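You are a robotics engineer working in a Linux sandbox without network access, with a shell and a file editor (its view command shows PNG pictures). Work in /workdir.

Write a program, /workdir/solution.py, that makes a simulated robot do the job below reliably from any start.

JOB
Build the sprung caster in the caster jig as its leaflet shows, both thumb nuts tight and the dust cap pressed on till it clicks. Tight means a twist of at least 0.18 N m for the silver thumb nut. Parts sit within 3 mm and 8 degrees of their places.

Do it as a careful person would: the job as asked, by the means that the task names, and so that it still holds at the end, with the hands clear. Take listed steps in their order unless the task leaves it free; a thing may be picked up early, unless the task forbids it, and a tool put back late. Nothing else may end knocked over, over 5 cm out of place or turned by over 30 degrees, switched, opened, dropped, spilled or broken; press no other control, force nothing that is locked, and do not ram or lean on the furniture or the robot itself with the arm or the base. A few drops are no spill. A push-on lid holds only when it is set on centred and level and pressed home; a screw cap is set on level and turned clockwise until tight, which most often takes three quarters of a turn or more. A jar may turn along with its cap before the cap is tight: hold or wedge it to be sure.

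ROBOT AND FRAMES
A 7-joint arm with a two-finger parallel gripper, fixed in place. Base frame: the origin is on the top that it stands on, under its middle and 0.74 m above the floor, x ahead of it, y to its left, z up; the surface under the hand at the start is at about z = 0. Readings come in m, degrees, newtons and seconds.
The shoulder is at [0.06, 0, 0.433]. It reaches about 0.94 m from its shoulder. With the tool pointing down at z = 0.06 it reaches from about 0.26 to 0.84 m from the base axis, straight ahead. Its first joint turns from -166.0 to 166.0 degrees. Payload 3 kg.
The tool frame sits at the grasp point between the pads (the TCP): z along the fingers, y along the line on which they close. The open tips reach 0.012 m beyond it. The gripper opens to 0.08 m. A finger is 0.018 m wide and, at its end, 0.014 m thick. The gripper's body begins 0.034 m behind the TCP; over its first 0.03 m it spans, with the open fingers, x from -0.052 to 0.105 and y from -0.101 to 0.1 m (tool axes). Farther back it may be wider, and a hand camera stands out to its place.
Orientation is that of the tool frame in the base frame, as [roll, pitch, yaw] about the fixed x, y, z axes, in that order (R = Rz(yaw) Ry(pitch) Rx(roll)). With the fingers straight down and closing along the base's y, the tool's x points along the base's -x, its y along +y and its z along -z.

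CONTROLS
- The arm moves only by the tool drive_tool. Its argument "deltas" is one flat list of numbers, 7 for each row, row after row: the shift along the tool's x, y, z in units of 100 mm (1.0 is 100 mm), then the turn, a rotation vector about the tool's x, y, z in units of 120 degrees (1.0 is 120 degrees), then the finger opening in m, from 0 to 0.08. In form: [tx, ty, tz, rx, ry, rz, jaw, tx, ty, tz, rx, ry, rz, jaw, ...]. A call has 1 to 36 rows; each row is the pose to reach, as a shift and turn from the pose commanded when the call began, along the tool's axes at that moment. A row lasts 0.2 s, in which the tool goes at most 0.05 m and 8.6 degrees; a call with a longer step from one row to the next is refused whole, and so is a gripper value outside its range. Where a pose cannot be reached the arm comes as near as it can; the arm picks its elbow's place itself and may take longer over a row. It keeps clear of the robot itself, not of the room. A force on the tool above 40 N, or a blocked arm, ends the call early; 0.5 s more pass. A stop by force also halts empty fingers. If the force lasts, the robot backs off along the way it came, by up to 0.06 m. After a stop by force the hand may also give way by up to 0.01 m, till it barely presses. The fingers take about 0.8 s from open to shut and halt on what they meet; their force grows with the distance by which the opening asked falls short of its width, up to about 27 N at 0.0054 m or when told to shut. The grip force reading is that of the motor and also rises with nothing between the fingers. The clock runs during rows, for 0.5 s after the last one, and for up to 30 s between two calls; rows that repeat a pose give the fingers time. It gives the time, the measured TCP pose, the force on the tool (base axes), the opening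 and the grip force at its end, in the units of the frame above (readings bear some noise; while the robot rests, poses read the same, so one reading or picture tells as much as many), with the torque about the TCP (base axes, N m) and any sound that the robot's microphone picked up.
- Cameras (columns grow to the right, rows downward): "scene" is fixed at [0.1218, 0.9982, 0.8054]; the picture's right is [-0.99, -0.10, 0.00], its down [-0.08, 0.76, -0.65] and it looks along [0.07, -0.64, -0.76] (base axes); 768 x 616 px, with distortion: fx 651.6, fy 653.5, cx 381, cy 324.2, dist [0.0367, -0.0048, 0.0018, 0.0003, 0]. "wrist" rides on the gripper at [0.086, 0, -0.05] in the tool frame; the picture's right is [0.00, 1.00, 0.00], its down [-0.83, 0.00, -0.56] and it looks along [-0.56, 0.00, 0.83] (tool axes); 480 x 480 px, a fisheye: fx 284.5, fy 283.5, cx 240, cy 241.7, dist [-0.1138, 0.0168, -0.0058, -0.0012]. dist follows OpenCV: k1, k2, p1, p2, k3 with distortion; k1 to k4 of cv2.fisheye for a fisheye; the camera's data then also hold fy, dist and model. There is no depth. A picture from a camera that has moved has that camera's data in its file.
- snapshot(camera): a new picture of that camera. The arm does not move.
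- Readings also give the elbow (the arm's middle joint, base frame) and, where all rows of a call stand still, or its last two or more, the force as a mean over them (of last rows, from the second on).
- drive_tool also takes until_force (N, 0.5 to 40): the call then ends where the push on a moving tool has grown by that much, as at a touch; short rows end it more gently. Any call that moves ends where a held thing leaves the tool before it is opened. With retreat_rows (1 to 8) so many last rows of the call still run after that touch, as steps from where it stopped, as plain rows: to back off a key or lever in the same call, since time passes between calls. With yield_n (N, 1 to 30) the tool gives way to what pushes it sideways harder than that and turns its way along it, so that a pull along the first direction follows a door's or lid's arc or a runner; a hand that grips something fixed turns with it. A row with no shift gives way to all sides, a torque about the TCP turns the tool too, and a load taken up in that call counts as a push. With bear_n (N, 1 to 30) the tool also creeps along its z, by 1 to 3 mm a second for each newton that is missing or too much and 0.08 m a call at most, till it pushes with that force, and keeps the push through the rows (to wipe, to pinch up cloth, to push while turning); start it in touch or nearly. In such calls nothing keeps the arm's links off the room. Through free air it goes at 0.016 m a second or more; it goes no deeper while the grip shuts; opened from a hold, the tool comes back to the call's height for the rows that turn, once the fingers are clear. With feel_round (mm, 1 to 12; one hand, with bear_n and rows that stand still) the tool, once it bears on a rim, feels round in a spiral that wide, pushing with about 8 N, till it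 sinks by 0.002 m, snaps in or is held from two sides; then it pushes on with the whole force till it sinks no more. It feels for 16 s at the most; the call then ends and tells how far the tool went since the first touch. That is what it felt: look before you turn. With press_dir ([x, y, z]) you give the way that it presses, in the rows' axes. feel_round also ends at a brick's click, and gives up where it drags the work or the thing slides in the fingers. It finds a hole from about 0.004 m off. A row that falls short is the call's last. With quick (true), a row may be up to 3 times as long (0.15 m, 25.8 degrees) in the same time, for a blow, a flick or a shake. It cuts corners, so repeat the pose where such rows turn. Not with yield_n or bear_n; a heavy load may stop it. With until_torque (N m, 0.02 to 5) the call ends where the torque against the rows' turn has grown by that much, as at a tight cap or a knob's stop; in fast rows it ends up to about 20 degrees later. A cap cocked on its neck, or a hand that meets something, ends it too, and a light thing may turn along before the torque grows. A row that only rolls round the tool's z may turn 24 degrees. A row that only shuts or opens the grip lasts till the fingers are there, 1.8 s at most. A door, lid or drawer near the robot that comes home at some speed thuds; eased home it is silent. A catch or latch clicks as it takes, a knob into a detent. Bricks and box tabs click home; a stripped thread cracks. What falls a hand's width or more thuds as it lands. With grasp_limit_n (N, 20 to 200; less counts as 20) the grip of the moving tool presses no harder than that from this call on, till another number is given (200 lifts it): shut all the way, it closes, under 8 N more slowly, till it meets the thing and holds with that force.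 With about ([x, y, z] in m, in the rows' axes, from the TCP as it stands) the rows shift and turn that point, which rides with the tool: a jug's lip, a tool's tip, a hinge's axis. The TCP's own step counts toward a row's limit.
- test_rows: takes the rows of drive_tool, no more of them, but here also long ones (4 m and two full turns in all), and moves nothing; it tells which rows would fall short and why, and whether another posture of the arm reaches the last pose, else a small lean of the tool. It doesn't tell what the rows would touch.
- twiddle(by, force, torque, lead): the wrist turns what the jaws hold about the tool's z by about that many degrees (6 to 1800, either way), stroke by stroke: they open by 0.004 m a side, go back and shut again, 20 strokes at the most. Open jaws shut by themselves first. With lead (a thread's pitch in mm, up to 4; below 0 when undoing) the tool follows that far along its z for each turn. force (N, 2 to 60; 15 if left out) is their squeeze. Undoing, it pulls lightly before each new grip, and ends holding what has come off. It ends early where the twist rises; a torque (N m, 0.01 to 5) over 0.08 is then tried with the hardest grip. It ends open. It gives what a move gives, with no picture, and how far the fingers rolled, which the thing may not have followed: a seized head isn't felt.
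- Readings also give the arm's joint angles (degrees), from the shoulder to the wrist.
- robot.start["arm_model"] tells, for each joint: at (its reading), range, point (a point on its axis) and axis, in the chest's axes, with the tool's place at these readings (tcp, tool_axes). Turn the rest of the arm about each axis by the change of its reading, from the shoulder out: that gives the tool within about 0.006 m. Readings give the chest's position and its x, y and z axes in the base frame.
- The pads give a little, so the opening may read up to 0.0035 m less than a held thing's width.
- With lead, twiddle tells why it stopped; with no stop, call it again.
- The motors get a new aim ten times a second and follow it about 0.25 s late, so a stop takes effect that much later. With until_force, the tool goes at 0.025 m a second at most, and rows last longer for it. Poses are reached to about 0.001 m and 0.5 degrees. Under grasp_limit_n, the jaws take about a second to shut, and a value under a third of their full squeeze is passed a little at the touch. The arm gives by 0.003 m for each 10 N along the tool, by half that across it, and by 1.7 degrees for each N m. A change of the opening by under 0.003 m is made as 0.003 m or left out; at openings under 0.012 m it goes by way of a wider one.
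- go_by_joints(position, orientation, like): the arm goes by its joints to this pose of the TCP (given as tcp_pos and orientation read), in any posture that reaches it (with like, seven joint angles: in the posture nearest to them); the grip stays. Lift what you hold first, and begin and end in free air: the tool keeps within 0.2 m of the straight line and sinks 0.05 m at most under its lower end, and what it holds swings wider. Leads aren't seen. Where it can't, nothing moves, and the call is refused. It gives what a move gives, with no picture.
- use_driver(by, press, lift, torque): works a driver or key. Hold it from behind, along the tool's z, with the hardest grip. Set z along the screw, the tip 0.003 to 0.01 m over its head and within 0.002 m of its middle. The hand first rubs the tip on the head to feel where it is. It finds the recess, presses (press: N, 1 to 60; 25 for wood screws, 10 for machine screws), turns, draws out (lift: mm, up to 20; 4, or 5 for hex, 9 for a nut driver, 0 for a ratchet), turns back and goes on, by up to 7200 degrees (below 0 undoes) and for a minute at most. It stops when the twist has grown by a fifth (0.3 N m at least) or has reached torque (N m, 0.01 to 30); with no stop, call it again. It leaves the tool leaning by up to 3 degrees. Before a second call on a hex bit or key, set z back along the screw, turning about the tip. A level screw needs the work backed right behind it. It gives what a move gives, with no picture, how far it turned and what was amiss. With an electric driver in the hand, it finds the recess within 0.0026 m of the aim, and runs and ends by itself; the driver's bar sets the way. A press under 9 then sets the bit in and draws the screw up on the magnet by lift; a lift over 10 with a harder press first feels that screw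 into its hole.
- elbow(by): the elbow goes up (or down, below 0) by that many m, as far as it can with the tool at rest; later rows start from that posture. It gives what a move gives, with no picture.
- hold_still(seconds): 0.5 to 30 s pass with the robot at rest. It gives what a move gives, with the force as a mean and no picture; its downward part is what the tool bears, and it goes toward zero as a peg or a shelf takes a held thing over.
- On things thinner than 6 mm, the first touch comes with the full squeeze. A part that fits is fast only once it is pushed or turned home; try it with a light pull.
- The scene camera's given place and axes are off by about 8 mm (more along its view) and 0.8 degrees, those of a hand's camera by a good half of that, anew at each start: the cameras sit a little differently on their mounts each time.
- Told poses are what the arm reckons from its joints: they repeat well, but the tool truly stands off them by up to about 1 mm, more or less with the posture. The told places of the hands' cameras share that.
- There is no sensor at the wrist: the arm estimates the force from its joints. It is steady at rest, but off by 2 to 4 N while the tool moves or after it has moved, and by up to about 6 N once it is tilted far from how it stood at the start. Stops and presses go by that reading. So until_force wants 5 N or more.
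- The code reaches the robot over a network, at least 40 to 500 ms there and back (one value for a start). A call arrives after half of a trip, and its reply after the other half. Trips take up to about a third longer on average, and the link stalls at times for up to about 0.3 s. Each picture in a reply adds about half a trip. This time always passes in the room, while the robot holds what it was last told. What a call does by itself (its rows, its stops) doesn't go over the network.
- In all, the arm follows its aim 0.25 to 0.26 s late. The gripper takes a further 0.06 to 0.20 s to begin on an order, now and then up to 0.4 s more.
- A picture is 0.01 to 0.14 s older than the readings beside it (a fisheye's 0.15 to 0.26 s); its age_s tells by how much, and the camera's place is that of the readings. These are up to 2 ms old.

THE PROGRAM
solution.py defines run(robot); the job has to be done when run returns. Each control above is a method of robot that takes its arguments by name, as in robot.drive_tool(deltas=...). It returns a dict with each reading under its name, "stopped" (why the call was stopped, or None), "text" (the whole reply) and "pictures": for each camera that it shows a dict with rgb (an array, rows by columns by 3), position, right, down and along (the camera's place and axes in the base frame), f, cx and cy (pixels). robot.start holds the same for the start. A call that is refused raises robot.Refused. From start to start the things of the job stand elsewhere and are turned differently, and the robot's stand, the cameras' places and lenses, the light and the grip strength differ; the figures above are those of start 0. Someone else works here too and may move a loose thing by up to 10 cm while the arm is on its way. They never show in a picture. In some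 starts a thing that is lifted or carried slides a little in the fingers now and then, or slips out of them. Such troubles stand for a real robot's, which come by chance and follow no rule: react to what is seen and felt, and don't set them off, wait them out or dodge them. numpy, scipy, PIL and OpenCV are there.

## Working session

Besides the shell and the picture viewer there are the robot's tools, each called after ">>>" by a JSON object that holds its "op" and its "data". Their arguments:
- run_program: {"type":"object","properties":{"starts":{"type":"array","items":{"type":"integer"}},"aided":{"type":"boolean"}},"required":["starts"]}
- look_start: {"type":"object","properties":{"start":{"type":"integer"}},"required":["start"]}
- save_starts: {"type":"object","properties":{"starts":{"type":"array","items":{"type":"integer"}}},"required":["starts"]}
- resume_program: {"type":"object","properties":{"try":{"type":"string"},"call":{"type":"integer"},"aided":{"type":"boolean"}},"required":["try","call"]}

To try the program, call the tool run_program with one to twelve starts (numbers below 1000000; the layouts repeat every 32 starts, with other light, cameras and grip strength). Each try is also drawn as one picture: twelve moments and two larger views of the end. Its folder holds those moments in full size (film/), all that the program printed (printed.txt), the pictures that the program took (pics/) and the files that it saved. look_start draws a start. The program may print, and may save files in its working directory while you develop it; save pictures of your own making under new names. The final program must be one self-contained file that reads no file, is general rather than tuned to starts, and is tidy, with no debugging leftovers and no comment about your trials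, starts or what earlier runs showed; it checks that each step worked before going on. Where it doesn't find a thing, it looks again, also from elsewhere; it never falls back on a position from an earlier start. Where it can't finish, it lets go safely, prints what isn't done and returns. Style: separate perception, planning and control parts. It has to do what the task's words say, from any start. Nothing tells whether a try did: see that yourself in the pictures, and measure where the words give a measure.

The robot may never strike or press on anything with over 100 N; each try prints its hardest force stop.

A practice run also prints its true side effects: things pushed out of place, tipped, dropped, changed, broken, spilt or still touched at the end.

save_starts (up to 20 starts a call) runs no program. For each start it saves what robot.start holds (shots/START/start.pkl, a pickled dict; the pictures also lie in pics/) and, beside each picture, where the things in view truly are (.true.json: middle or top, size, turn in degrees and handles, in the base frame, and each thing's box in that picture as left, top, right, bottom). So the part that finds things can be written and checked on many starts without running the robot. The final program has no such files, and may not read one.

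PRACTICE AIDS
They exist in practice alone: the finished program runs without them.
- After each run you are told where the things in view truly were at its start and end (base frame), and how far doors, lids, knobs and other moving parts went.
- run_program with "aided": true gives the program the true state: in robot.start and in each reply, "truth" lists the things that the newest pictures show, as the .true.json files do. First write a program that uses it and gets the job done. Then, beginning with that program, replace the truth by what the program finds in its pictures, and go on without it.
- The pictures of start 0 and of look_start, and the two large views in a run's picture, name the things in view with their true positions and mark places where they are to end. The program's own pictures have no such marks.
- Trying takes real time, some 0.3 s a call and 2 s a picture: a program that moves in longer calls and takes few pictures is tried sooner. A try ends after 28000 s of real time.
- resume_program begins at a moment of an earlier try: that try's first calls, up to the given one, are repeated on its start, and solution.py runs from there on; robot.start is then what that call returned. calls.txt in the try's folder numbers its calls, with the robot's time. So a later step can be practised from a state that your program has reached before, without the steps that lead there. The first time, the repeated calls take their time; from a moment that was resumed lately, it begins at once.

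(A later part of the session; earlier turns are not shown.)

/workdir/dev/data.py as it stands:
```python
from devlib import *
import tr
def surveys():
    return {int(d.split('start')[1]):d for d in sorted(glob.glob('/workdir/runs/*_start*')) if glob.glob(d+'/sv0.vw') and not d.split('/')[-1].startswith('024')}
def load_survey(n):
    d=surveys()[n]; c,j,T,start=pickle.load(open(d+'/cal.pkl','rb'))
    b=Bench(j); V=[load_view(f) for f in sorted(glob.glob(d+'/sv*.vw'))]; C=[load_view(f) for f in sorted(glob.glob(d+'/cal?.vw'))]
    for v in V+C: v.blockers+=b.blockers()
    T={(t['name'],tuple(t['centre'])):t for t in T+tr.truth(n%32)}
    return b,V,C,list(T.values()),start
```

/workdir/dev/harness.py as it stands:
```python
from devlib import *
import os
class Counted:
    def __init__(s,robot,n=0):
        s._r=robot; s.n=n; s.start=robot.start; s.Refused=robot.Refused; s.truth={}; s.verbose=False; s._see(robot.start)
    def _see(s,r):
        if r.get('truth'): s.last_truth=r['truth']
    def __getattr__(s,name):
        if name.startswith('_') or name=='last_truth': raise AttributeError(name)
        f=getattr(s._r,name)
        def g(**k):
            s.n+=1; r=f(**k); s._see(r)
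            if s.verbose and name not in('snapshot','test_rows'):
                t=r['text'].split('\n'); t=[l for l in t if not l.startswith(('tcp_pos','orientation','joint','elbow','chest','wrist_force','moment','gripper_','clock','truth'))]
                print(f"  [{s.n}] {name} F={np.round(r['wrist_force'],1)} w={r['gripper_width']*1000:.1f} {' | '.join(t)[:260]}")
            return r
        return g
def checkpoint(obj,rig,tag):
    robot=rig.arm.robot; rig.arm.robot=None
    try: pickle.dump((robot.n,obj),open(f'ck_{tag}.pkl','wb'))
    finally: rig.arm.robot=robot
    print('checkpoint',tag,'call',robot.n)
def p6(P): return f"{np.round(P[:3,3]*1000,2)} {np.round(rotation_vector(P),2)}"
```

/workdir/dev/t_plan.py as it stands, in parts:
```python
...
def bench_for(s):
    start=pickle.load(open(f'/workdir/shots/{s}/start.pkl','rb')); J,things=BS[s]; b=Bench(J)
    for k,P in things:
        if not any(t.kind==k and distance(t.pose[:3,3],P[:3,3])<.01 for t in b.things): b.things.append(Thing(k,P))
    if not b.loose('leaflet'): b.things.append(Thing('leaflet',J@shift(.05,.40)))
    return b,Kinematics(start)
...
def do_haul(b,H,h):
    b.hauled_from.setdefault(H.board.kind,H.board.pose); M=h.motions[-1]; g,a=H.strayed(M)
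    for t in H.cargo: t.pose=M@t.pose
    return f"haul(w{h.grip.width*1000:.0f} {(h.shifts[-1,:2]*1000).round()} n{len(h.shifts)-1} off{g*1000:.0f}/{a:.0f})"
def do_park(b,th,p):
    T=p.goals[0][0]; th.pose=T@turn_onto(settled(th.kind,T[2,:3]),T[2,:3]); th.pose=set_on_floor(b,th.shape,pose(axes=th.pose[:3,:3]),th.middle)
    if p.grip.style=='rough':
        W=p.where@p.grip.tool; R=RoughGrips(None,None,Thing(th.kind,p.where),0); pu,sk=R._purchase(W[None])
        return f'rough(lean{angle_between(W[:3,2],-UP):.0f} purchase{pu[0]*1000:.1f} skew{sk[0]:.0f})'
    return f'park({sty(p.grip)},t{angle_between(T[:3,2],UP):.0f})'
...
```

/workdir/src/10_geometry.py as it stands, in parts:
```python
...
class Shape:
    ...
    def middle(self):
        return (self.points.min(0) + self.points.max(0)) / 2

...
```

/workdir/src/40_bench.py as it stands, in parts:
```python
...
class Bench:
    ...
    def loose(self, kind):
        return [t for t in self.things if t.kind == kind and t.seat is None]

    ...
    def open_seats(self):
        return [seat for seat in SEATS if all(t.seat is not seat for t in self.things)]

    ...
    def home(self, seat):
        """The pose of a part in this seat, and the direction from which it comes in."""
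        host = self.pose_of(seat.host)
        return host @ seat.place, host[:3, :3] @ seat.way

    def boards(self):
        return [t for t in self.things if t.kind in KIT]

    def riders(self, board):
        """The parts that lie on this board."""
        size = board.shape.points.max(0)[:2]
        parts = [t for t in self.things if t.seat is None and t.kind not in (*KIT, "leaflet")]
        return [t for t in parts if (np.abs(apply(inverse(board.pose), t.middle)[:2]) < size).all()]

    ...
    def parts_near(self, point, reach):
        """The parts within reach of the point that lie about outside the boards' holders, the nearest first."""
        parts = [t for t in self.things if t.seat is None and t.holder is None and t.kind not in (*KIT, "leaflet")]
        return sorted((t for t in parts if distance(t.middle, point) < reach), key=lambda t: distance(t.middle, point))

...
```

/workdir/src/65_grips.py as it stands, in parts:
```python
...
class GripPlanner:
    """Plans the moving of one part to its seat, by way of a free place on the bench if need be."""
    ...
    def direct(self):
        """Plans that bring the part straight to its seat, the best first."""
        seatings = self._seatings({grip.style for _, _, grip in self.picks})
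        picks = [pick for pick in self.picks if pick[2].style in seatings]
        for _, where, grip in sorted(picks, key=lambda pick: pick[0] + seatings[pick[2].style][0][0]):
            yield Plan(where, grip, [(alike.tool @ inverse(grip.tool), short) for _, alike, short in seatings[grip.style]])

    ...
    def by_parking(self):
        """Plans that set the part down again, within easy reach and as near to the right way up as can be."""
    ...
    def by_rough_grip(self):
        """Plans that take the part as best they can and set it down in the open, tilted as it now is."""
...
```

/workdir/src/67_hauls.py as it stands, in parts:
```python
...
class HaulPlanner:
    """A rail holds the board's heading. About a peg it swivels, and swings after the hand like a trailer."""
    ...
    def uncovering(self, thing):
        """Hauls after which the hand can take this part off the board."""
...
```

```bash
cd /workdir/dev; cat tracing.py; cat /workdir/src/10_geometry.py | head -30; ls /workdir/runs | tail -30; df -h /workdir | tail -1
```

```text
"""dev only: logs what the job does, saves views and checkpoints"""
import lib
from harness import *
import traceback,resource
import ctypes; _c=ctypes.CDLL("libc.so.6"); _c.mallopt(-3,1<<20); _c.mallopt(-1,8<<20)
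LOG=[]; STATE={}
T0=time.time()
def log(*a):
    R=STATE['R']; print(f"[{R.n} t{STATE['rig'].arm.reading['clock']:.0f}]",*a,file=STATE['f'],flush=True)
def mm(v): return np.round(np.asarray(v)*1000,1)
def dp(A,B,shape=None):
    m=np.zeros(3) if shape is None else shape.middle
    return f"d{mm(apply(B,m)-apply(A,m))} r{np.round(rotation_vector(B@inverse(A)),1)}"
def tru(kind,near):
    c=[t for t in getattr(STATE['R'],'last_truth',[]) if KINDS.get(t['name'])==kind]
    if not c: return ''
    t=min(c,key=lambda t:distance(t['centre'],near)); return f" TRUE{mm(t['centre']-near)} tilt {t['tilt']}"
def wrap(owner,name,after=None,before=None):
    f=getattr(owner,name)
    def g(*a,**k):
        b=before(*a,**k) if before else None
        t=time.time()
        try: r=f(*a,**k)
        except Setback as e:
            if after: log(name,'!!',e)
            raise
        if after:
            m=after(r,b,*a,**k)
            if m is not None: log(name,m,f'({time.time()-t:.0f}s)' if time.time()-t>8 else '')
        return r
    setattr(owner,name,g)
def vn(views): return 'v'+','.join(str(getattr(v,'number','?')) for v in views)
def snapped(v,b,rig):
    v.number=STATE['R'].n; point=STATE.pop('point',None)
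    pickle.dump(dict(tool=v.tool,width=rig.arm.width,corr=rig.correction,point=point,jig=rig.bench and rig.bench.jig,colour=rig.bench and rig.bench.colour,
        held=rig.held and rig.held.kind,in_hand=rig.in_hand,things=rig.bench and [(t.kind,t.pose,t.seat and t.seat.name,t is rig.held) for t in rig.bench.things]),open(f'v{v.number:03d}.pkl','wb'))
def unblocked(v):
    import copy; v=copy.copy(v); v.blockers=v.blockers[:-1]; return v
def no_screwing(names=("axle nut","pivot nut")):
    """dev: leave the nuts on top of their studs, to save real time"""
    real=Handler.screw; Handler.screw=lambda h,s:True if s.name in names else real(h,s)
    for s in SEATS:
        if s.name in names and s.bottom: s.place=moved(s.place,UP*s.bottom); s.lead-=s.bottom; s.bottom=0.
def install():
    if STATE.get('installed'): return
    STATE['installed']=1
    wrap(Rig,'snap',snapped)
    wrap(Rig,'look',None,lambda rig,point,*a,**k:STATE.update(point=point))
    wrap(Rig,'calibrate',lambda r,b,rig:f'{r} {p6(rig.correction)}')
    wrap(Rig,'travel',lambda r,b,rig,goal,onward=():None if r else f'NO WAY to {mm(goal[:3,3])} twist {rig.arm.kinematics.twist(goal):.0f} lean {angle_between(goal[:3,2],-UP):.0f}')
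    real_test=Counted.__getattr__
    def spy(s,name):
        f=real_test(s,name)
        if name!='test_rows': return f
        def g(**k):
            r=f(**k)
            if 'would fall short' in r['text']: log('test_rows',np.degrees(STATE['rig'].arm.joints).round(),len(k['deltas'])//7,r['text'][18:170])
            return r
        return g
    Counted.__getattr__=spy
    wrap(Arm,'change_posture',lambda r,b,arm,j:f'{b} -> {np.degrees(arm.joints).round()}',lambda arm,j:np.degrees(arm.joints).round())
    wrap(Arm,'drive',lambda r,b,arm,path,**k:None if not r and not arm.reading.get('heard') else f"{str(r)[:70]} F{arm.force} w{arm.width*1000:.1f} {k} {arm.reading.get('heard') or ''} {[l for l in arm.reading['text'].splitlines() if 'hardest' in l]}")
    wrap(Arm,'act',lambda r,b,arm,c,**k:f"{c} {r.get('fingers rolled')} {r['stopped']} z{arm.tool[2,3]*1000:.1f} j7 {np.degrees(arm.joints[6]):.0f} {r.get('heard') or ''}")
    wrap(lib,'take_stock',lambda r,b,bench,views:vn(views)+' '+'; '.join(f'{t.kind} {mm(t.middle)}{tru(t.kind,t.middle)}' for t in bench.things if t.holder is None and t.seat is None))
    wrap(lib,'sightings',lambda r,b,bench,views,kind,area:f"{kind} {[(round(float(s.merit),2),mm(s.middle).round().tolist()) for s in r]}")
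    wrap(lib,'track',lambda r,b,t,views,*a:f"{t.kind} {vn(views)} {r} {dp(b,t.pose,t.shape)} s{support_for(t.shape,views[-1],t.pose):.2f}{tru(t.kind,t.middle)}",lambda t,*a:t.pose)
    wrap(Scout,'inspect',lambda r,b,s,t:f"{t.kind} {r and vn(r)} {dp(b,t.pose,t.shape)} at {mm(t.middle)} tilt {angle_between(t.pose[:3,2],UP):.0f} steady {t.steady} s{r and round(fit(t.shape,r,t.pose,(.1,)*6,(2,))[1],2)}{tru(t.kind,t.middle)}",lambda s,t:t.pose)
    wrap(lib,'track_assembly',lambda r,b,bench,view,seat:f"{vn([view])} {dp(b,bench.pose_of(seat.host))} {STATE.pop('sup','')}",lambda bench,view,seat:(STATE.pop('sup',''),bench.pose_of(seat.host))[1])
    wrap(lib,'track_together',lambda r,b,*a:STATE.update(sup=STATE.get('sup','')+str(r)[0]))
    wrap(Handler,'_feel',lambda r,b,h,seat:f"{r} gap {h._gap(seat)*1000:.1f} {dp(b,h.arm.tool)} "+' | '.join(l for l in h.arm.reading['text'].splitlines() if not l.startswith(('tcp_pos','orientation','joint','elbow','chest','moment','gripper_','clock','truth')))[:300],lambda h,s:h.arm.tool)
    wrap(lib,'track_in_hand',lambda r,b,shape,view,ih,sp:None if sp[0]!=1 else f"{vn([view])} {dp(ih,r[0],shape)} s{r[1]:.2f}"+tru(STATE['rig'].held.kind,apply(view.tool@r[0],shape.middle)))
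    wrap(lib,'gap_in_seat',lambda r,b,bench,views,seat:f"{seat.name} {vn(views)} gap {r[0]*1000:.1f} {dp(bench.home(seat)[0],r[1])} s{r[2]:.2f}{tru(seat.kind,apply(r[1],SHAPES[seat.kind].middle))}")
    wrap(Handler,'grasp',lambda r,b,h,t,g,v:f"{t.kind} {r} style {g.style} w{h.arm.width*1000:.1f} twist {h.arm.kinematics.twist(h.arm.tool):.0f} lean {angle_between(h.arm.tool[:3,2],-UP):.0f}")
    wrap(Handler,'push',lambda r,b,h,seat:f"{seat.name} {r} gap {h._gap(seat)*1000:.1f} short {h.short*1000:.0f} twist {h.arm.kinematics.twist(h.arm.tool):.0f} F{h.arm.force}")
    wrap(Handler,'tamp',lambda r,b,h,t:f'{r*1000:.1f} of {len(t)}')
    wrap(Handler,'park',lambda r,b,h,*a:'done')
    wrap(Handler,'_tighten',lambda r,b,h:f'{r:.3f} now {h.arm.twisting:.3f}')
    wrap(Handler,'haul',lambda r,b,h,bd,hl:f'{bd.kind} {r} w{hl.grip.width*1000:.0f} plan {mm(hl.shifts[-1])} {dp(b,bd.pose)}',lambda h,bd,hl:bd.pose)
    wrap(lib,'track_board',lambda r,b,bench,v,bd:f'{bd.kind} {vn([v])} {r} {dp(b,bd.pose)}',lambda bench,v,bd:bd.pose)
    wrap(Handler,'_look_at_load',lambda r,b,h:f"{vn([r])} {dp(b,h.rig.in_hand,h.rig.held.shape)} s{support_for(h.rig.held.shape,unblocked(r),r.tool@h.rig.in_hand):.2f}",lambda h:h.rig.in_hand)
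    wrap(Handler,'_check_hold',lambda *a:None)
    wrap(Handler,'_descend',lambda r,b,h,tool,**k:f'lag {mm((h.arm.tool-tool)[:3,3])} aim {mm((h.arm.aim-tool)[:3,3])} F{h.arm.force}')
    wrap(Obstacles,'way_out',lambda r,b,o,tool,*a:None if r is None else dp(tool,r))
    def ck(job,seat):
        try: pickle.dump((R.n,job,SEATS),open(f'ck{SEATS.index(seat):02d}.pkl','wb'))
        finally: job.rig.arm.robot=R
    def budget(scout,kind,**z):
        STATE['searches']=STATE.get('searches',0)+1
        if STATE['searches']>6: raise RuntimeError('too many searches')
    wrap(Scout,'search',lambda r,b,s,k,**z:k,budget)
    wrap(Job,'fill',lambda *a:None,ck)
    wrap(Job,'_make_way',lambda *a:'done'); wrap(Job,'_put_aside',lambda r,b,j,t:f'{t.kind} {r}')
def begin(robot,job=None,n=0):
    install(); R=STATE['R']=Counted(robot,n); STATE['f']=open('log.txt','a')
    if job is None: job=Job(R)
    job.rig.arm.robot=R; STATE['rig']=job.rig
    return job
def traced_run(robot):
    t0=time.time(); job=begin(robot); Job.__init__=lambda s,r:s.__dict__.update(job.__dict__)
    try: lib.run(STATE['R'])
    except Exception: log(traceback.format_exc()); print(traceback.format_exc()[-300:])
    log('END'); print(f'real {time.time()-t0:.0f}s cpu {time.process_time():.0f}s')
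def resumed(robot,path):
    n,job,seats=pickle.load(open(path,'rb')); SEATS[:]=seats
    for t in job.rig.bench.things: t.shape=SHAPES[t.kind]
    return begin(robot,job,n)
def probing():
    """dev (aided): log the nut's true turn against the twist asked for"""
    def yaw(h):
        h.rig.snap(); c=[t for t in STATE['R'].last_truth if 'nut' in t['name']]
        t=min(c,key=lambda t:distance(t['centre'],h.arm.tool[:3,3])); return f"yaw {t['yaw']} z{t['centre'][2]}"
    def screw(h,seat):
        arm=h.arm
        for _ in range(6):
            arm.act("twiddle", by=720, force=25, torque=0.22, lead=1.25)
            if arm.reading['stopped']: break
        log('PROBE first',yaw(h))
        for T in (0.22,0.3,0.4):
            arm.act("twiddle", by=60, force=25, torque=T, lead=1.25); log('PROBE twiddle',T,arm.reading.get('fingers rolled'),arm.reading['stopped'],yaw(h))
        for T in (0.3,0.6):
            arm.jaw, wrist = arm.width, np.degrees(arm.joints[6])
            arm.move(arm.aim @ turn("z", min(wrist, 50) - wrist)); m0=arm.twisting
            arm.grip(0); m1=arm.twisting; a=arm.tool
            stop=arm.drive([arm.aim @ turn("z", a) for a in range(2, 31, 2)], until_torque=T); m2=arm.twisting
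            r=rotation_vector(inverse(a)@arm.tool)[2]; gf=arm.reading['gripper_force']
            arm.grip(h.grip.loose); log('PROBE hard',T,f'turned {r:.1f} stop {bool(stop)} m {m0:.2f} {m1:.2f} {m2:.2f} {arm.twisting:.2f} gf {gf}',yaw(h))
        arm.grip(0); ms=[arm.twisting]
        for k in range(5): arm.drive([arm.aim @ turn("z", a) for a in (1,2,3)]); ms.append(arm.twisting)
        arm.grip(h.grip.loose); log('PROBE steps',np.round(ms+[arm.twisting],2),yaw(h))
        return True
    Handler.screw=screw
from contextlib import suppress
from copy import copy
from functools import cached_property, lru_cache
from itertools import groupby, islice

import cv2
import numpy as np
from scipy import ndimage
from scipy.optimize import least_squares
from scipy.spatial import ConvexHull
from scipy.spatial.transform import Rotation

MM = 0.001
UP = np.array([0.0, 0.0, 1.0])


# =============================================================================
# Geometry: poses are 4 x 4 matrices, lengths are metres, angles are degrees
# =============================================================================

def unit(v):
    v = np.asarray(v, float)
    return v / (np.linalg.norm(v, axis=-1, keepdims=True) + 1e-12)


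def pose(position=(0, 0, 0), axes=None):
    result = np.eye(4)
    result[:3, 3] = position
    if axes is not None:
        result[:3, :3] = axes
043_start242
043_start245
043_start247
043_start248
043_start254
044_start254
045_start256
045_start258
045_start261
045_start262
045_start263
045_start265
045_start267
045_start268
045_start269
045_start270
045_start271
045_start272
046_start296
046_start297
046_start300
046_start304
046_start305
046_start307
046_start308
046_start313
046_start315
046_start317
046_start318
046_start319
/dev/vda        252G  5.9G   76G   8% /
```

```bash
cd /workdir/dev; cat > t_24.py <<'E'
from t_plan import *
b,kin=bench_for(24)
for t in b.things: print(t.kind,t.middle.round(3))
for seat in SEATS:
    if seat.kind=='plain leg' or seat.name=='plain leg': break
    th=b.loose(seat.kind)[0]; th.pose=b.home(seat)[0]; th.seat=seat
th=b.loose(seat.kind)[0]
for k in range(5):
    P=GripPlanner(kin,b,th,seat); d=next(P.direct(),None); print('direct',d is not None, 'park',next(P.by_parking(),None) is not None)
    if d: break
    H=[HaulPlanner(kin,b,B) for B in b.boards() if th in b.riders(B)]; hs=H and H[0].uncovering(th)
    print('hauls',len(hs))
    if hs: print(do_haul(b,H[0],hs[0])); continue
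    p=next(P.by_rough_grip(),None); print('rough',p is not None)
    if p: print(do_park(b,th,p)); continue
    for o in b.parts_near(th.middle,.25):
        if o is th: continue
        s=next(s for s in b.open_seats() if s.kind==o.kind); Q=GripPlanner(kin,b,o,s); p=next(Q.by_parking(),None) or next(Q.by_rough_grip(),None)
        print(o.kind,o.middle.round(3),p is not None)
        if p: print(do_park(b,o,p),o.middle.round(3)); break
E
time python t_24.py; cat /workdir/src/67_hauls.py
```

```text
studded leg [ 0.571 -0.008  0.032]
narrow board [ 0.256 -0.143  0.011]
plain leg [ 0.204 -0.099  0.021]
crown [ 0.258 -0.141  0.03 ]
barrel [ 0.348 -0.15   0.026]
cap [ 0.31  -0.195  0.026]
wide board [0.54  0.292 0.012]
spacer [0.574 0.365 0.022]
spacer [0.55  0.315 0.022]
bearing [0.637 0.335 0.022]
bearing [0.614 0.285 0.022]
tube [0.441 0.27  0.023]
wheel [0.494 0.187 0.022]
bumper [ 0.499 -0.11   0.02 ]
nut [0.338 0.014 0.008]
nut [ 0.253 -0.263  0.012]
leaflet [ 0.628 -0.233  0.132]
direct False park False
hauls 0
rough False
cap [ 0.31  -0.195  0.026] True
park((90,3)across,t90) [0.322 0.207 0.016]
direct False park False
hauls 2
haul(w12 [131.  48.] n10 off84/31)
direct True park True


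# =============================================================================
# Planning: pulling a kitting board to where a part on it can be reached, and back
# =============================================================================

class Haul:
    """The grip on a board's peg or rail, and the board's motions (in the base frame) that follow from the hand's shifts."""

    def __init__(self, grip, shifts, motions):
        self.grip, self.shifts, self.motions = grip, shifts, motions


class HaulPlanner:
    """A rail holds the board's heading. About a peg it swivels, and swings after the hand like a trailer."""

    STEP, MOST_STEPS, MOST_TURN, FRICTION_RADIUS = 0.015, 14, 50, 0.119

    def __init__(self, kinematics, bench, board):
        self.kinematics, self.bench, self.board = kinematics, bench, board
        self.cargo = [board] + bench.riders(board)
        self.others = Obstacles(bench, self.cargo)
        self.origin = bench.hauled_from.get(board.kind, board.pose)
        points = [apply(t.pose, t.shape.points) for t in self.cargo[1:]]
        edge = np.column_stack([divided(board.shape.bodies[0][1][:96:24, :2], [60]), np.zeros(240)])
        self.outline = np.vstack([apply(board.pose, edge)] + [p[::5] for p in points])
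        self.ground = Relief(bench.jig, self.others.solids, 0.004, 0, self.outline[:, 2].max() + 0.003)

    def _handles(self):
        """For each peg and rail that the hand can take: its place, the best grips and their costs, and how it steers the board."""
        pegs = [((*peg, 12), 12, range(0, 360, 15), True) for peg in PEGS[self.board.kind]]
        rails = [((x, y, 12), 8, (0, 180), False) for x in RAILS[self.board.kind] for y in (-95, -55)]
        for spot, width, closings, swivels in pegs + rails:
            options = [Grip(moved(hand_pose(np.array(spot) * MM, closing - 90, pitch) @ shift(z=-FINGER_TIP),
                                  UP * 0.0093 * abs(np.sin(np.radians(pitch)))), width, 0, "handle")
                       for closing in closings for pitch in (0, -15, 15, -25, 25)]
            tools = self.board.pose @ np.array([grip.tool for grip in options])
            costs = rate_approach(self.kinematics, Obstacles(self.bench), tools, options[0].wide, 0.0)
            best = cheapest(costs)[:12]
            lever = np.hypot(*spot[:2]) * MM
            if len(best):
                steering = 1 / (lever + self.FRICTION_RADIUS ** 2 / lever) if swivels else 0.0
                yield apply(self.board.pose, np.array(spot) * MM), [options[k] for k in best], costs[best], steering

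    @staticmethod
    def _motions(handle, states):
        """A state is the handle's shift in x and y and the board's turn about it (radians)."""
        motions = np.tile(np.eye(4), (len(states), 1, 1))
        motions[:, :3, :3] = Rotation.from_rotvec(np.outer(states[:, 2], UP)).as_matrix()
        return moved(motions, handle + states * [1, 1, 0] - motions[:, :3, :3] @ handle)

    def _hits(self, motions):
        points = self.outline @ motions[:, :3, :3].transpose(0, 2, 1) + motions[:, None, :3, 3]
        return (self.ground.under(points) > 0).sum(1)

    def strayed(self, motions):
        """How far the board would be from where it first lay, and by how many degrees it would be turned."""
        poses = inverse(self.origin) @ motions @ self.board.pose
        return np.linalg.norm(poses[..., :3, 3], axis=-1), np.abs(heading(poses[..., :3, 0]))

    @property
    def is_astray(self):
        gap, angle = self.strayed(np.eye(4))
        return gap > 0.03 or angle > 15

    def _ways(self, handle, tools, opening, steering):
        """Ever longer clear ways as rows of states, and for each of them which of the tool poses can follow it."""
        ways, usable, seen = np.zeros((1, 1, 3)), np.ones((1, len(tools)), bool), set()
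        hits, steps = self._hits(np.eye(4)[None]), circle(self.STEP, count=16)
        for _ in range(self.MOST_STEPS):
            parent = np.repeat(np.arange(len(ways)), len(steps))
            step, states = np.tile(steps, (len(ways), 1)), ways[parent, -1]
            lever = unit(self._motions(handle, states)[:, :2, :2] @ (handle - self.board.pose[:3, 3])[:2])
            states = states + np.column_stack([step, steering * (lever[:, 0] * step[:, 1] - lever[:, 1] * step[:, 0])])
            motions = self._motions(handle, states)
            new_hits = self._hits(motions)
            cells = [tuple(cell) for cell in np.round(states / [0.008, 0.008, 0.05])]
            free = np.flatnonzero((new_hits <= hits[parent]) & (self.strayed(motions)[1] < self.MOST_TURN))
            fresh = np.array(list({cells[k]: k for k in free if cells[k] not in seen}.values()), int)
            seen.update(cells[k] for k in fresh)
            hands = moved(np.broadcast_to(tools, (len(fresh), *tools.shape)), states[fresh, None] * [1, 1, 0])
            usable = usable[parent[fresh]] & (self.others.headroom(hands, opening, FAIR) > 0).reshape(-1, len(tools))
            fresh, usable = fresh[usable.any(1)], usable[usable.any(1)]
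            if len(fresh) == 0:
                return
            ways, hits = np.concatenate([ways[parent[fresh]], states[fresh, None]], 1), new_hits[fresh]
            yield ways, usable

    def _hauls(self, rate):
        """Hauls, the best first; rate gives a cost for each of the board's motions."""
        options = []
        for handle, grips_, grip_costs, steering in self._handles():
            tools = self.board.pose @ np.array([grip.tool for grip in grips_])
            for ways, usable in self._ways(handle, tools, grips_[0].wide, steering):
                effort = 0.3 * ways.shape[1]
                if options and effort + grip_costs[0] / 2 > min(option[0] for option in options):
                    break
                costs = rate(self._motions(handle, ways[:, -1]))[:, None] + np.where(usable, grip_costs / 2 + effort, np.inf)
                rows, columns = np.unravel_index(cheapest(costs.ravel())[:60], costs.shape)
                strain = self.others.strain(self.kinematics, moved(tools[columns], ways[rows, -1] * [1, 1, 0]))
                options += [(costs[r, c] + more / 2, Haul(grips_[c], ways[r] * [1, 1, 0], self._motions(handle, ways[r])))
                            for r, c, more in zip(rows, columns, strain) if np.isfinite(more)]
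        return [haul for _, haul in sorted(options, key=lambda option: option[0])]

    def uncovering(self, thing):
        """Hauls after which the hand can take this part off the board."""
        options = [(where @ grip.tool, grip) for where in alike_poses(thing.kind, thing.pose) for grip in grips(thing.kind)]
        tools, wide = np.array([tool for tool, _ in options]), np.array([grip.wide for _, grip in options])
        free = np.flatnonzero(angle_between(tools[:, :3, 2], -UP) < 42)
        free = free[Obstacles(self.bench, only=self.cargo).headroom(tools[free], wide[free], TIGHT) > -1e-4]
        free = free[np.argsort([options[k][1].cost for k in free], kind="stable")]
        free = free[np.unique(np.round(tools[free, :3, :3].reshape(-1, 9) * 2.5), axis=0, return_index=True)[1]]

        def rate(motions):
            costs = rate_approach(self.kinematics, self.others, (motions[:, None] @ tools[free]).reshape(-1, 4, 4),
                                  np.tile(wide[free], len(motions)), 0.0)
            return costs.reshape(len(motions), -1).min(1, initial=np.inf)

        return self._hauls(rate)

    def returning(self):
        """Hauls that bring the board nearer to where it first lay."""
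        def rate(motions):
            costs, now = (gap / 0.01 + angle / 8 for gap, angle in (self.strayed(motions), self.strayed(np.eye(4))))
            return np.where(costs < now - 0.5, costs, np.inf)

        return self._hauls(rate)
real	0m3.003s
user	0m2.904s
sys	0m0.284s
```

>>> {"op": "run_program", "data": {"starts": [320,321,323,324,341,343,344,346,348,322]}}

```text
start 320: the program ran to its end; ended at 1030 s after 473 calls; force stops 0; side effects: none; picture: runs/047_start320/film.png
truly, at the start (base frame, m): studded fork leg middle [0.109, 0.552, 0.036], turned 172.0 degrees; plain fork leg middle [0.258, 0.047, 0.021], turned -54.0 degrees; gold axle spacer middle [0.258, 0.73, 0.022], turned -85.0 degrees; blue-sealed bearing middle [0.327, 0.737, 0.022], turned -85.0 degrees; gold axle spacer middle [0.263, 0.676, 0.022], turned -85.0 degrees; blue-sealed bearing middle [0.332, 0.682, 0.022], turned -85.0 degrees; black crush tube middle [0.191, 0.582, 0.023], turned -85.0 degrees; yellow urethane wheel middle [0.17, 0.435, 0.015], turned 58.0 degrees; green bumper middle [0.342, 0.488, 0.02], turned 100.0 degrees; fork crown middle [0.312, 0.09, 0.03], turned 148.0 degrees; stem barrel middle [0.343, 0.176, 0.026], turned -68.0 degrees; silver thumb nut middle [0.24, 0.28, 0.008], turned -137.0 degrees; silver thumb nut middle [0.377, 0.331, 0.008], turned 93.0 degrees; black dust cap middle [0.377, 0.128, 0.026], turned 132.0 degrees; caster leaflet middle [0.592, 0.411, 0.133], turned -96.0 degrees; narrow caster kitting board middle [0.314, 0.088, 0.012], turned -54.0 degrees
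truly, at the end (base frame, m): studded fork leg middle [0.281, 0.394, 0.06], turned -91.0 degrees; plain fork leg middle [0.281, 0.394, 0.077], turned -91.0 degrees; yellow urethane wheel middle [0.275, 0.426, 0.054], turned 13.0 degrees; green bumper middle [0.265, 0.358, 0.054], turned 12.0 degrees; fork crown middle [0.293, 0.327, 0.054], turned -86.0 degrees; stem barrel middle [0.294, 0.303, 0.054], turned -2.0 degrees; silver thumb nut middle [0.292, 0.364, 0.088], turned 99.0 degrees; silver thumb nut middle [0.275, 0.427, 0.089], turned 30.0 degrees; black dust cap middle [0.294, 0.276, 0.054], turned -17.0 degrees; narrow caster kitting board middle [0.314, 0.088, 0.012], turned -54.0 degrees; caster leaflet middle [0.592, 0.411, 0.133], turned -96.0 degrees; wide caster kitting board middle [0.265, 0.651, 0.012], turned -85.0 degrees
The caster is built.

start 321: the program ran to its end; ended at 1294 s after 618 calls; force stops 0; side effects: none; picture: runs/047_start321/film.png
truly, at the start (base frame, m): studded fork leg middle [0.585, 0.356, 0.037], turned -144.0 degrees; plain fork leg middle [0.141, -0.224, 0.021], turned -96.0 degrees; gold axle spacer middle [0.596, 0.263, 0.022], turned -128.0 degrees; blue-sealed bearing middle [0.651, 0.22, 0.022], turned -128.0 degrees; gold axle spacer middle [0.562, 0.22, 0.022], turned -128.0 degrees; blue-sealed bearing middle [0.617, 0.177, 0.022], turned -128.0 degrees; black crush tube middle [0.445, 0.202, 0.023], turned -128.0 degrees; yellow urethane wheel middle [0.198, 0.058, 0.015], turned 19.0 degrees; green bumper middle [0.533, -0.001, 0.02], turned 20.0 degrees; fork crown middle [0.21, -0.229, 0.03], turned 105.0 degrees; stem barrel middle [0.29, -0.186, 0.026], turned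 -108.0 degrees; silver thumb nut middle [0.453, 0.094, 0.008], turned 21.0 degrees; silver thumb nut middle [0.209, -0.137, 0.012], turned 156.0 degrees; black dust cap middle [0.284, -0.245, 0.026], turned 90.0 degrees; wide caster kitting board middle [0.546, 0.201, 0.012], turned -128.0 degrees
truly, at the end (base frame, m): studded fork leg middle [0.407, 0.01, 0.06], turned -136.0 degrees; plain fork leg middle [0.407, 0.01, 0.077], turned -136.0 degrees; yellow urethane wheel middle [0.426, 0.036, 0.054], turned 1.0 degrees; green bumper middle [0.37, -0.005, 0.054], turned -54.0 degrees; fork crown middle [0.369, -0.047, 0.054], turned -132.0 degrees; stem barrel middle [0.352, -0.064, 0.054], turned -49.0 degrees; silver thumb nut middle [0.425, 0.037, 0.089], turned 30.0 degrees; silver thumb nut middle [0.394, -0.02, 0.088], turned -167.0 degrees; black dust cap middle [0.334, -0.084, 0.054], turned 173.0 degrees; narrow caster kitting board middle [0.21, -0.232, 0.012], turned -96.0 degrees; caster leaflet middle [0.568, -0.268, 0.133], turned -129.0 degrees; wide caster kitting board middle [0.547, 0.2, 0.012], turned -128.0 degrees
barrel: the barrel jams
The caster is built.

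start 323: the program ran to its end; ended at 1212 s after 548 calls; force stops 0; side effects: none; picture: runs/047_start323/film.png
truly, at the start (base frame, m): studded fork leg middle [0.537, 0.357, 0.032], turned 29.0 degrees; plain fork leg middle [0.309, -0.114, 0.021], turned -106.0 degrees; gold axle spacer middle [0.734, 0.311, 0.022], turned -135.0 degrees; blue-sealed bearing middle [0.783, 0.262, 0.022], turned -135.0 degrees; gold axle spacer middle [0.695, 0.273, 0.022], turned -135.0 degrees; blue-sealed bearing middle [0.744, 0.223, 0.022], turned -135.0 degrees; black crush tube middle [0.577, 0.268, 0.023], turned -135.0 degrees; yellow urethane wheel middle [0.368, 0.249, 0.015], turned -67.0 degrees; green bumper middle [0.77, 0.367, 0.02], turned 3.0 degrees; fork crown middle [0.376, -0.13, 0.03], turned 95.0 degrees; stem barrel middle [0.463, -0.102, 0.026], turned -119.0 degrees; silver thumb nut middle [0.845, 0.291, 0.008], turned -98.0 degrees; silver thumb nut middle [0.414, -0.041, 0.013], turned -12.0 degrees; black dust cap middle [0.446, -0.159, 0.026], turned 79.0 degrees; narrow caster kitting board middle [0.375, -0.133, 0.012], turned -106.0 degrees; caster leaflet middle [0.747, -0.182, 0.133], turned -133.0 degrees
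truly, at the end (base frame, m): studded fork leg middle [0.513, 0.116, 0.06], turned -136.0 degrees; plain fork leg middle [0.513, 0.116, 0.077], turned -136.0 degrees; yellow urethane wheel middle [0.531, 0.143, 0.054], turned -73.0 degrees; green bumper middle [0.476, 0.102, 0.054], turned -84.0 degrees; fork crown middle [0.474, 0.06, 0.054], turned -133.0 degrees; stem barrel middle [0.456, 0.043, 0.054], turned -46.0 degrees; silver thumb nut middle [0.5, 0.086, 0.088], turned 108.0 degrees; silver thumb nut middle [0.532, 0.143, 0.089], turned 8.0 degrees; black dust cap middle [0.437, 0.024, 0.054], turned -55.0 degrees; narrow caster kitting board middle [0.375, -0.133, 0.012], turned -106.0 degrees; wide caster kitting board middle [0.675, 0.256, 0.012], turned -135.0 degrees; caster leaflet middle [0.747, -0.182, 0.133], turned -133.0 degrees
wheel: the wheel is not where it was
The caster is built.

start 324: the program ran to its end; ended at 1090 s after 530 calls; force stops 0; side effects: none; picture: runs/047_start324/film.png
truly, at the start (base frame, m): studded fork leg middle [0.728, 0.387, 0.032], turned 180.0 degrees; plain fork leg middle [0.315, -0.015, 0.021], turned -132.0 degrees; gold axle spacer middle [0.629, 0.354, 0.022], turned -135.0 degrees; blue-sealed bearing middle [0.679, 0.304, 0.022], turned -135.0 degrees; gold axle spacer middle [0.59, 0.315, 0.022], turned -135.0 degrees; blue-sealed bearing middle [0.64, 0.265, 0.022], turned -135.0 degrees; black crush tube middle [0.472, 0.31, 0.023], turned -135.0 degrees; yellow urethane wheel middle [0.492, 0.071, 0.015], turned 101.0 degrees; green bumper middle [0.259, 0.055, 0.02], turned 164.0 degrees; fork crown middle [0.368, -0.059, 0.03], turned 69.0 degrees; stem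 barrel middle [0.458, -0.071, 0.026], turned -145.0 degrees; silver thumb nut middle [0.415, 0.278, 0.008], turned 155.0 degrees; silver thumb nut middle [0.435, 0.029, 0.008], turned 113.0 degrees; black dust cap middle [0.418, -0.115, 0.026], turned 54.0 degrees; wide caster kitting board middle [0.573, 0.297, 0.012], turned -135.0 degrees
truly, at the end (base frame, m): studded fork leg middle [0.407, 0.151, 0.06], turned -136.0 degrees; plain fork leg middle [0.406, 0.151, 0.077], turned -136.0 degrees; yellow urethane wheel middle [0.425, 0.178, 0.054], turned 116.0 degrees; green bumper middle [0.37, 0.137, 0.054], turned 118.0 degrees; fork crown middle [0.368, 0.095, 0.054], turned -131.0 degrees; stem barrel middle [0.351, 0.078, 0.054], turned 136.0 degrees; silver thumb nut middle [0.425, 0.178, 0.089], turned 153.0 degrees; silver thumb nut middle [0.393, 0.122, 0.088], turned -47.0 degrees; black dust cap middle [0.332, 0.058, 0.054], turned -62.0 degrees; narrow caster kitting board middle [0.366, -0.061, 0.012], turned -132.0 degrees; wide caster kitting board middle [0.572, 0.297, 0.012], turned -135.0 degrees; caster leaflet middle [0.623, -0.169, 0.133], turned -137.0 degrees
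The caster is built.

start 341: the program ran to its end; ended at 1320 s after 629 calls; force stops 0; side effects: none; picture: runs/047_start341/film.png
truly, at the start (base frame, m): studded fork leg middle [0.532, 0.33, 0.05], turned 29.0 degrees; plain fork leg middle [0.151, -0.149, 0.021], turned -159.0 degrees; gold axle spacer middle [0.577, 0.278, 0.022], turned -160.0 degrees; blue-sealed bearing middle [0.601, 0.212, 0.022], turned -160.0 degrees; gold axle spacer middle [0.525, 0.259, 0.022], turned -160.0 degrees; blue-sealed bearing middle [0.549, 0.193, 0.022], turned -160.0 degrees; black crush tube middle [0.416, 0.304, 0.023], turned -160.0 degrees; yellow urethane wheel middle [0.459, -0.11, 0.015], turned 55.0 degrees; green bumper middle [0.343, -0.077, 0.02], turned 166.0 degrees; fork crown middle [0.179, -0.212, 0.03], turned 39.0 degrees; stem barrel middle [0.254, -0.263, 0.026], turned -179.0 degrees; silver thumb nut middle [0.544, 0.004, 0.008], turned -30.0 degrees; silver thumb nut middle [0.1, -0.248, 0.018], turned -164.0 degrees; black dust cap middle [0.199, -0.285, 0.026], turned 26.0 degrees; caster leaflet middle [0.584, -0.302, 0.133], turned -136.0 degrees; narrow caster kitting board middle [0.176, -0.213, 0.012], turned -159.0 degrees
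truly, at the end (base frame, m): studded fork leg middle [0.407, 0.01, 0.06], turned -136.0 degrees; plain fork leg middle [0.406, 0.01, 0.077], turned -136.0 degrees; yellow urethane wheel middle [0.425, 0.037, 0.054], turned 67.0 degrees; green bumper middle [0.371, -0.005, 0.054], turned 114.0 degrees; fork crown middle [0.368, -0.046, 0.054], turned -130.0 degrees; stem barrel middle [0.352, -0.064, 0.054], turned -87.0 degrees; silver thumb nut middle [0.425, 0.036, 0.089], turned -30.0 degrees; silver thumb nut middle [0.394, -0.02, 0.088], turned -110.0 degrees; black dust cap middle [0.333, -0.084, 0.054], turned -44.0 degrees; narrow caster kitting board middle [0.176, -0.223, 0.012], turned -126.0 degrees; caster leaflet middle [0.584, -0.302, 0.133], turned -136.0 degrees; wide caster kitting board middle [0.502, 0.25, 0.012], turned -160.0 degrees
Not finished: a kitting board is still out of its place. Not fitted: nothing.

start 343: the program ran to its end; ended at 1120 s after 560 calls; force stops 0; side effects: none; picture: runs/047_start343/film.png
truly, at the start (base frame, m): studded fork leg middle [0.63, 0.388, 0.036], turned 4.0 degrees; plain fork leg middle [0.219, -0.029, 0.021], turned -129.0 degrees; gold axle spacer middle [0.708, 0.269, 0.022], turned -135.0 degrees; blue-sealed bearing middle [0.757, 0.22, 0.022], turned -135.0 degrees; gold axle spacer middle [0.669, 0.231, 0.022], turned -135.0 degrees; blue-sealed bearing middle [0.718, 0.181, 0.022], turned -135.0 degrees; black crush tube middle [0.551, 0.226, 0.023], turned -135.0 degrees; yellow urethane wheel middle [0.512, -0.024, 0.015], turned -33.0 degrees; green bumper middle [0.547, 0.34, 0.02], turned 42.0 degrees; fork crown middle [0.274, -0.071, 0.03],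 turned 72.0 degrees; stem barrel middle [0.364, -0.079, 0.026], turned -144.0 degrees; silver thumb nut middle [0.366, 0.071, 0.008], turned -14.0 degrees; silver thumb nut middle [0.269, -0.24, 0.008], turned -145.0 degrees; black dust cap middle [0.327, -0.125, 0.026], turned 57.0 degrees; wide caster kitting board middle [0.651, 0.213, 0.012], turned -135.0 degrees
truly, at the end (base frame, m): studded fork leg middle [0.477, 0.081, 0.06], turned -136.0 degrees; plain fork leg middle [0.477, 0.08, 0.077], turned -136.0 degrees; gold axle spacer middle [0.496, 0.107, 0.07], turned -132.0 degrees; yellow urethane wheel middle [0.496, 0.108, 0.054], turned 27.0 degrees; green bumper middle [0.441, 0.066, 0.054], turned -73.0 degrees; fork crown middle [0.439, 0.025, 0.054], turned -131.0 degrees; stem barrel middle [0.422, 0.007, 0.054], turned 161.0 degrees; silver thumb nut middle [0.496, 0.107, 0.089], turned 28.0 degrees; silver thumb nut middle [0.464, 0.051, 0.088], turned -126.0 degrees; black dust cap middle [0.403, -0.012, 0.054], turned -86.0 degrees; narrow caster kitting board middle [0.268, -0.071, 0.012], turned -129.0 degrees; caster leaflet middle [0.669, -0.188, 0.133], turned -126.0 degrees; wide caster kitting board middle [0.651, 0.213, 0.012], turned -135.0 degrees
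upper bearing: the hand was held up: stopped in row 5: the held thing left the tool; the commanded pose is now the measured one
upper bearing: the bearing has slipped out of the fingers
crown: the crown has slipped out of the fingers
The caster is built.

start 344: the program ran to its end; ended at 1215 s after 585 calls; force stops 0; side effects: none; picture: runs/047_start344/film.png
truly, at the start (base frame, m): studded fork leg middle [0.571, -0.007, 0.032], turned 144.0 degrees; plain fork leg middle [0.203, -0.099, 0.021], turned -130.0 degrees; gold axle spacer middle [0.574, 0.365, 0.022], turned -115.0 degrees; blue-sealed bearing middle [0.637, 0.336, 0.022], turned -115.0 degrees; gold axle spacer middle [0.551, 0.315, 0.022], turned -115.0 degrees; blue-sealed bearing middle [0.614, 0.286, 0.022], turned -115.0 degrees; black crush tube middle [0.441, 0.27, 0.023], turned -115.0 degrees; yellow urethane wheel middle [0.494, 0.187, 0.022], turned 160.0 degrees; green bumper middle [0.499, -0.11, 0.02], turned 31.0 degrees; fork crown middle [0.258, -0.141, 0.03], turned 71.0 degrees; stem barrel middle [0.348, -0.15, 0.026], turned -144.0 degrees; silver thumb nut middle [0.338, 0.014, 0.008], turned 155.0 degrees; silver thumb nut middle [0.253, -0.263, 0.012], turned 59.0 degrees; black dust cap middle [0.31, -0.195, 0.026], turned 56.0 degrees; wide caster kitting board middle [0.54, 0.293, 0.012], turned -115.0 degrees; narrow caster kitting board middle [0.256, -0.143, 0.012], turned -130.0 degrees
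truly, at the end (base frame, m): studded fork leg middle [0.442, 0.045, 0.06], turned -136.0 degrees; plain fork leg middle [0.442, 0.045, 0.077], turned -136.0 degrees; yellow urethane wheel middle [0.461, 0.071, 0.054], turned 121.0 degrees; green bumper middle [0.406, 0.031, 0.054], turned -23.0 degrees; fork crown middle [0.403, -0.011, 0.054], turned -130.0 degrees; stem barrel middle [0.387, -0.028, 0.054], turned 137.0 degrees; silver thumb nut middle [0.461, 0.072, 0.089], turned 162.0 degrees; silver thumb nut middle [0.429, 0.016, 0.088], turned -5.0 degrees; black dust cap middle [0.368, -0.048, 0.054], turned 138.0 degrees; narrow caster kitting board middle [0.258, -0.139, 0.012], turned -125.0 degrees; caster leaflet middle [0.635, -0.246, 0.133], turned -147.0 degrees; wide caster kitting board middle [0.541, 0.292, 0.012], turned -115.0 degrees
The caster is built.

start 346: the program ran to its end; ended at 1319 s after 716 calls; force stops 0; side effects: none; picture: runs/047_start346/film.png
truly, at the start (base frame, m): studded fork leg middle [0.287, 0.121, 0.032], turned -140.0 degrees; plain fork leg middle [0.688, -0.445, 0.021], turned -63.0 degrees; gold axle spacer middle [0.311, 0.019, 0.022], turned -44.0 degrees; blue-sealed bearing middle [0.359, 0.07, 0.022], turned -44.0 degrees; gold axle spacer middle [0.35, -0.019, 0.022], turned -44.0 degrees; blue-sealed bearing middle [0.399, 0.031, 0.022], turned -44.0 degrees; black crush tube middle [0.357, -0.137, 0.023], turned -44.0 degrees; yellow urethane wheel middle [0.636, -0.286, 0.015], turned -65.0 degrees; green bumper middle [0.481, 0.043, 0.011], turned -45.0 degrees; fork crown middle [0.748, -0.411, 0.03], turned 139.0 degrees; stem barrel middle [0.791, -0.331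, 0.026], turned -77.0 degrees; silver thumb nut middle [0.198, -0.054, 0.008], turned 59.0 degrees; silver thumb nut middle [0.581, -0.348, 0.008], turned -23.0 degrees; black dust cap middle [0.818, -0.384, 0.026], turned 123.0 degrees
truly, at the end (base frame, m): studded fork leg middle [0.556, -0.159, 0.06], turned -46.0 degrees; plain fork leg middle [0.556, -0.159, 0.077], turned -47.0 degrees; yellow urethane wheel middle [0.529, -0.14, 0.054], turned -68.0 degrees; green bumper middle [0.57, -0.196, 0.054], turned 147.0 degrees; fork crown middle [0.612, -0.197, 0.054], turned -40.0 degrees; stem barrel middle [0.629, -0.214, 0.054], turned -129.0 degrees; silver thumb nut middle [0.585, -0.172, 0.088], turned 55.0 degrees; silver thumb nut middle [0.529, -0.14, 0.089], turned -28.0 degrees; black dust cap middle [0.649, -0.233, 0.054], turned -128.0 degrees; narrow caster kitting board middle [0.746, -0.418, 0.012], turned -64.0 degrees
bumper: the bumper has slipped out of the fingers
bumper: the bumper has slipped out of the fingers
bumper: the bumper has slipped out of the fingers
axle nut: the nut has slipped out of the fingers
The caster is built.

start 348: the program ran to its end; ended at 1027 s after 454 calls; force stops 0; side effects: none; picture: runs/047_start348/film.png
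truly, at the start (base frame, m): studded fork leg middle [0.335, 0.44, 0.037], turned 4.0 degrees; plain fork leg middle [0.771, 0.145, 0.021], turned -12.0 degrees; gold axle spacer middle [0.207, 0.292, 0.022], turned 4.0 degrees; blue-sealed bearing middle [0.202, 0.362, 0.022], turned 4.0 degrees; gold axle spacer middle [0.262, 0.296, 0.022], turned 4.0 degrees; blue-sealed bearing middle [0.257, 0.366, 0.022], turned 4.0 degrees; black crush tube middle [0.355, 0.223, 0.023], turned 4.0 degrees; yellow urethane wheel middle [0.531, 0.178, 0.015], turned 178.0 degrees; green bumper middle [0.316, 0.095, 0.02], turned 31.0 degrees; fork crown middle [0.782, 0.213, 0.03], turned -171.0 degrees; stem barrel middle [0.748, 0.297, 0.026], turned -27.0 degrees; silver thumb nut middle [0.13, 0.323, 0.008], turned 40.0 degrees; silver thumb nut middle [0.646, 0.4, 0.008], turned 30.0 degrees; black dust cap middle [0.806, 0.284, 0.026], turned 174.0 degrees; red ball grip middle [0.007, 0.38, 0.037], turned 0.0 degrees; black thumb nut middle [-0.06, 0.383, 0.026], turned 0.0 degrees
truly, at the end (base frame, m): studded fork leg middle [0.506, 0.28, 0.06], turned -1.0 degrees; plain fork leg middle [0.506, 0.281, 0.077], turned -1.0 degrees; yellow urethane wheel middle [0.473, 0.275, 0.054], turned 178.0 degrees; green bumper middle [0.541, 0.265, 0.054], turned 73.0 degrees; fork crown middle [0.573, 0.293, 0.054], turned 4.0 degrees; stem barrel middle [0.597, 0.294, 0.054], turned 87.0 degrees; silver thumb nut middle [0.536, 0.292, 0.088], turned -62.0 degrees; silver thumb nut middle [0.473, 0.275, 0.089], turned 62.0 degrees; black dust cap middle [0.624, 0.295, 0.054], turned 74.0 degrees; narrow caster kitting board middle [0.785, 0.213, 0.012], turned -12.0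 degrees; wide caster kitting board middle [0.287, 0.298, 0.012], turned 4.0 degrees; caster leaflet middle [0.521, 0.63, 0.133], turned -2.0 degrees
The caster is built.

start 322: the program ran to its end; ended at 1114 s after 566 calls; force stops 0; side effects: none; picture: runs/047_start322/film.png
truly, at the start (base frame, m): studded fork leg middle [0.435, 0.086, 0.032], turned -118.0 degrees; plain fork leg middle [0.783, 0.153, 0.021], turned 5.0 degrees; gold axle spacer middle [0.244, 0.245, 0.022], turned 1.0 degrees; blue-sealed bearing middle [0.243, 0.315, 0.022], turned 1.0 degrees; gold axle spacer middle [0.299, 0.246, 0.022], turned 1.0 degrees; blue-sealed bearing middle [0.298, 0.316, 0.022], turned 1.0 degrees; black crush tube middle [0.387, 0.167, 0.023], turned 1.0 degrees; yellow urethane wheel middle [0.526, 0.367, 0.015], turned 53.0 degrees; green bumper middle [0.355, 0.343, 0.03], turned 35.0 degrees; fork crown middle [0.774, 0.222, 0.03], turned -153.0 degrees; stem barrel middle [0.716, 0.292, 0.026], turned -9.0 degrees; silver thumb nut middle [0.204, 0.162, 0.008], turned 75.0 degrees; silver thumb nut middle [0.627, 0.357, 0.008], turned -113.0 degrees; black dust cap middle [0.775, 0.297, 0.026], turned -169.0 degrees; wide caster kitting board middle [0.324, 0.246, 0.012], turned 1.0 degrees; caster leaflet middle [0.538, 0.616, 0.133], turned 13.0 degrees
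truly, at the end (base frame, m): studded fork leg middle [0.506, 0.28, 0.06], turned -1.0 degrees; plain fork leg middle [0.506, 0.281, 0.077], turned -1.0 degrees; yellow urethane wheel middle [0.473, 0.275, 0.054], turned 37.0 degrees; green bumper middle [0.541, 0.264, 0.054], turned 50.0 degrees; fork crown middle [0.573, 0.293, 0.054], turned 5.0 degrees; stem barrel middle [0.597, 0.293, 0.054], turned 87.0 degrees; silver thumb nut middle [0.536, 0.292, 0.088], turned 105.0 degrees; silver thumb nut middle [0.473, 0.275, 0.089], turned -129.0 degrees; black dust cap middle [0.624, 0.294, 0.054], turned 91.0 degrees; narrow caster kitting board middle [0.777, 0.222, 0.012], turned 5.0 degrees; caster leaflet middle [0.538, 0.616, 0.133], turned 13.0 degrees; wide caster kitting board middle [0.325, 0.246, 0.012], turned 1.0 degrees
dust cap: the cap is not where it was
The caster is built.
```

```bash
cd /workdir; cat dev/mem.log | awk 'NR%3==1'; ls runs/047_start341 runs/047_start341/film; ls runs/047_start341/pics | wc -l
```

```text
00:08:07 378 3606 0.40 0.67 0.80 6/134 12315
00:14:07 2308 1676 1.33 2.13 1.48 3/180 12428
00:20:07 2394 1590 0.45 1.12 1.24 3/180 12451
00:26:07 2424 1560 0.71 0.95 1.12 3/179 12471
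00:32:07 2509 1475 0.09 0.49 0.86 2/175 12489
00:38:08 2509 1475 0.18 0.18 0.58 1/178 12510
00:44:08 2558 1426 0.09 0.18 0.46 3/178 12531
00:50:08 2513 1470 0.04 0.08 0.32 1/175 12550
00:56:08 2163 1820 0.29 0.21 0.28 2/173 12570
01:02:08 1020 2963 0.16 0.22 0.26 1/142 12655
runs/047_start341:
calls.txt
film
film.png
pics
printed.txt
solution.py

runs/047_start341/film:
00_0s.png
01_33s.png
02_98s.png
03_138s.png
04_196s.png
05_274s.png
06_426s.png
07_586s.png
08_729s.png
09_886s.png
10_1157s.png
11_1320s.png
280
```

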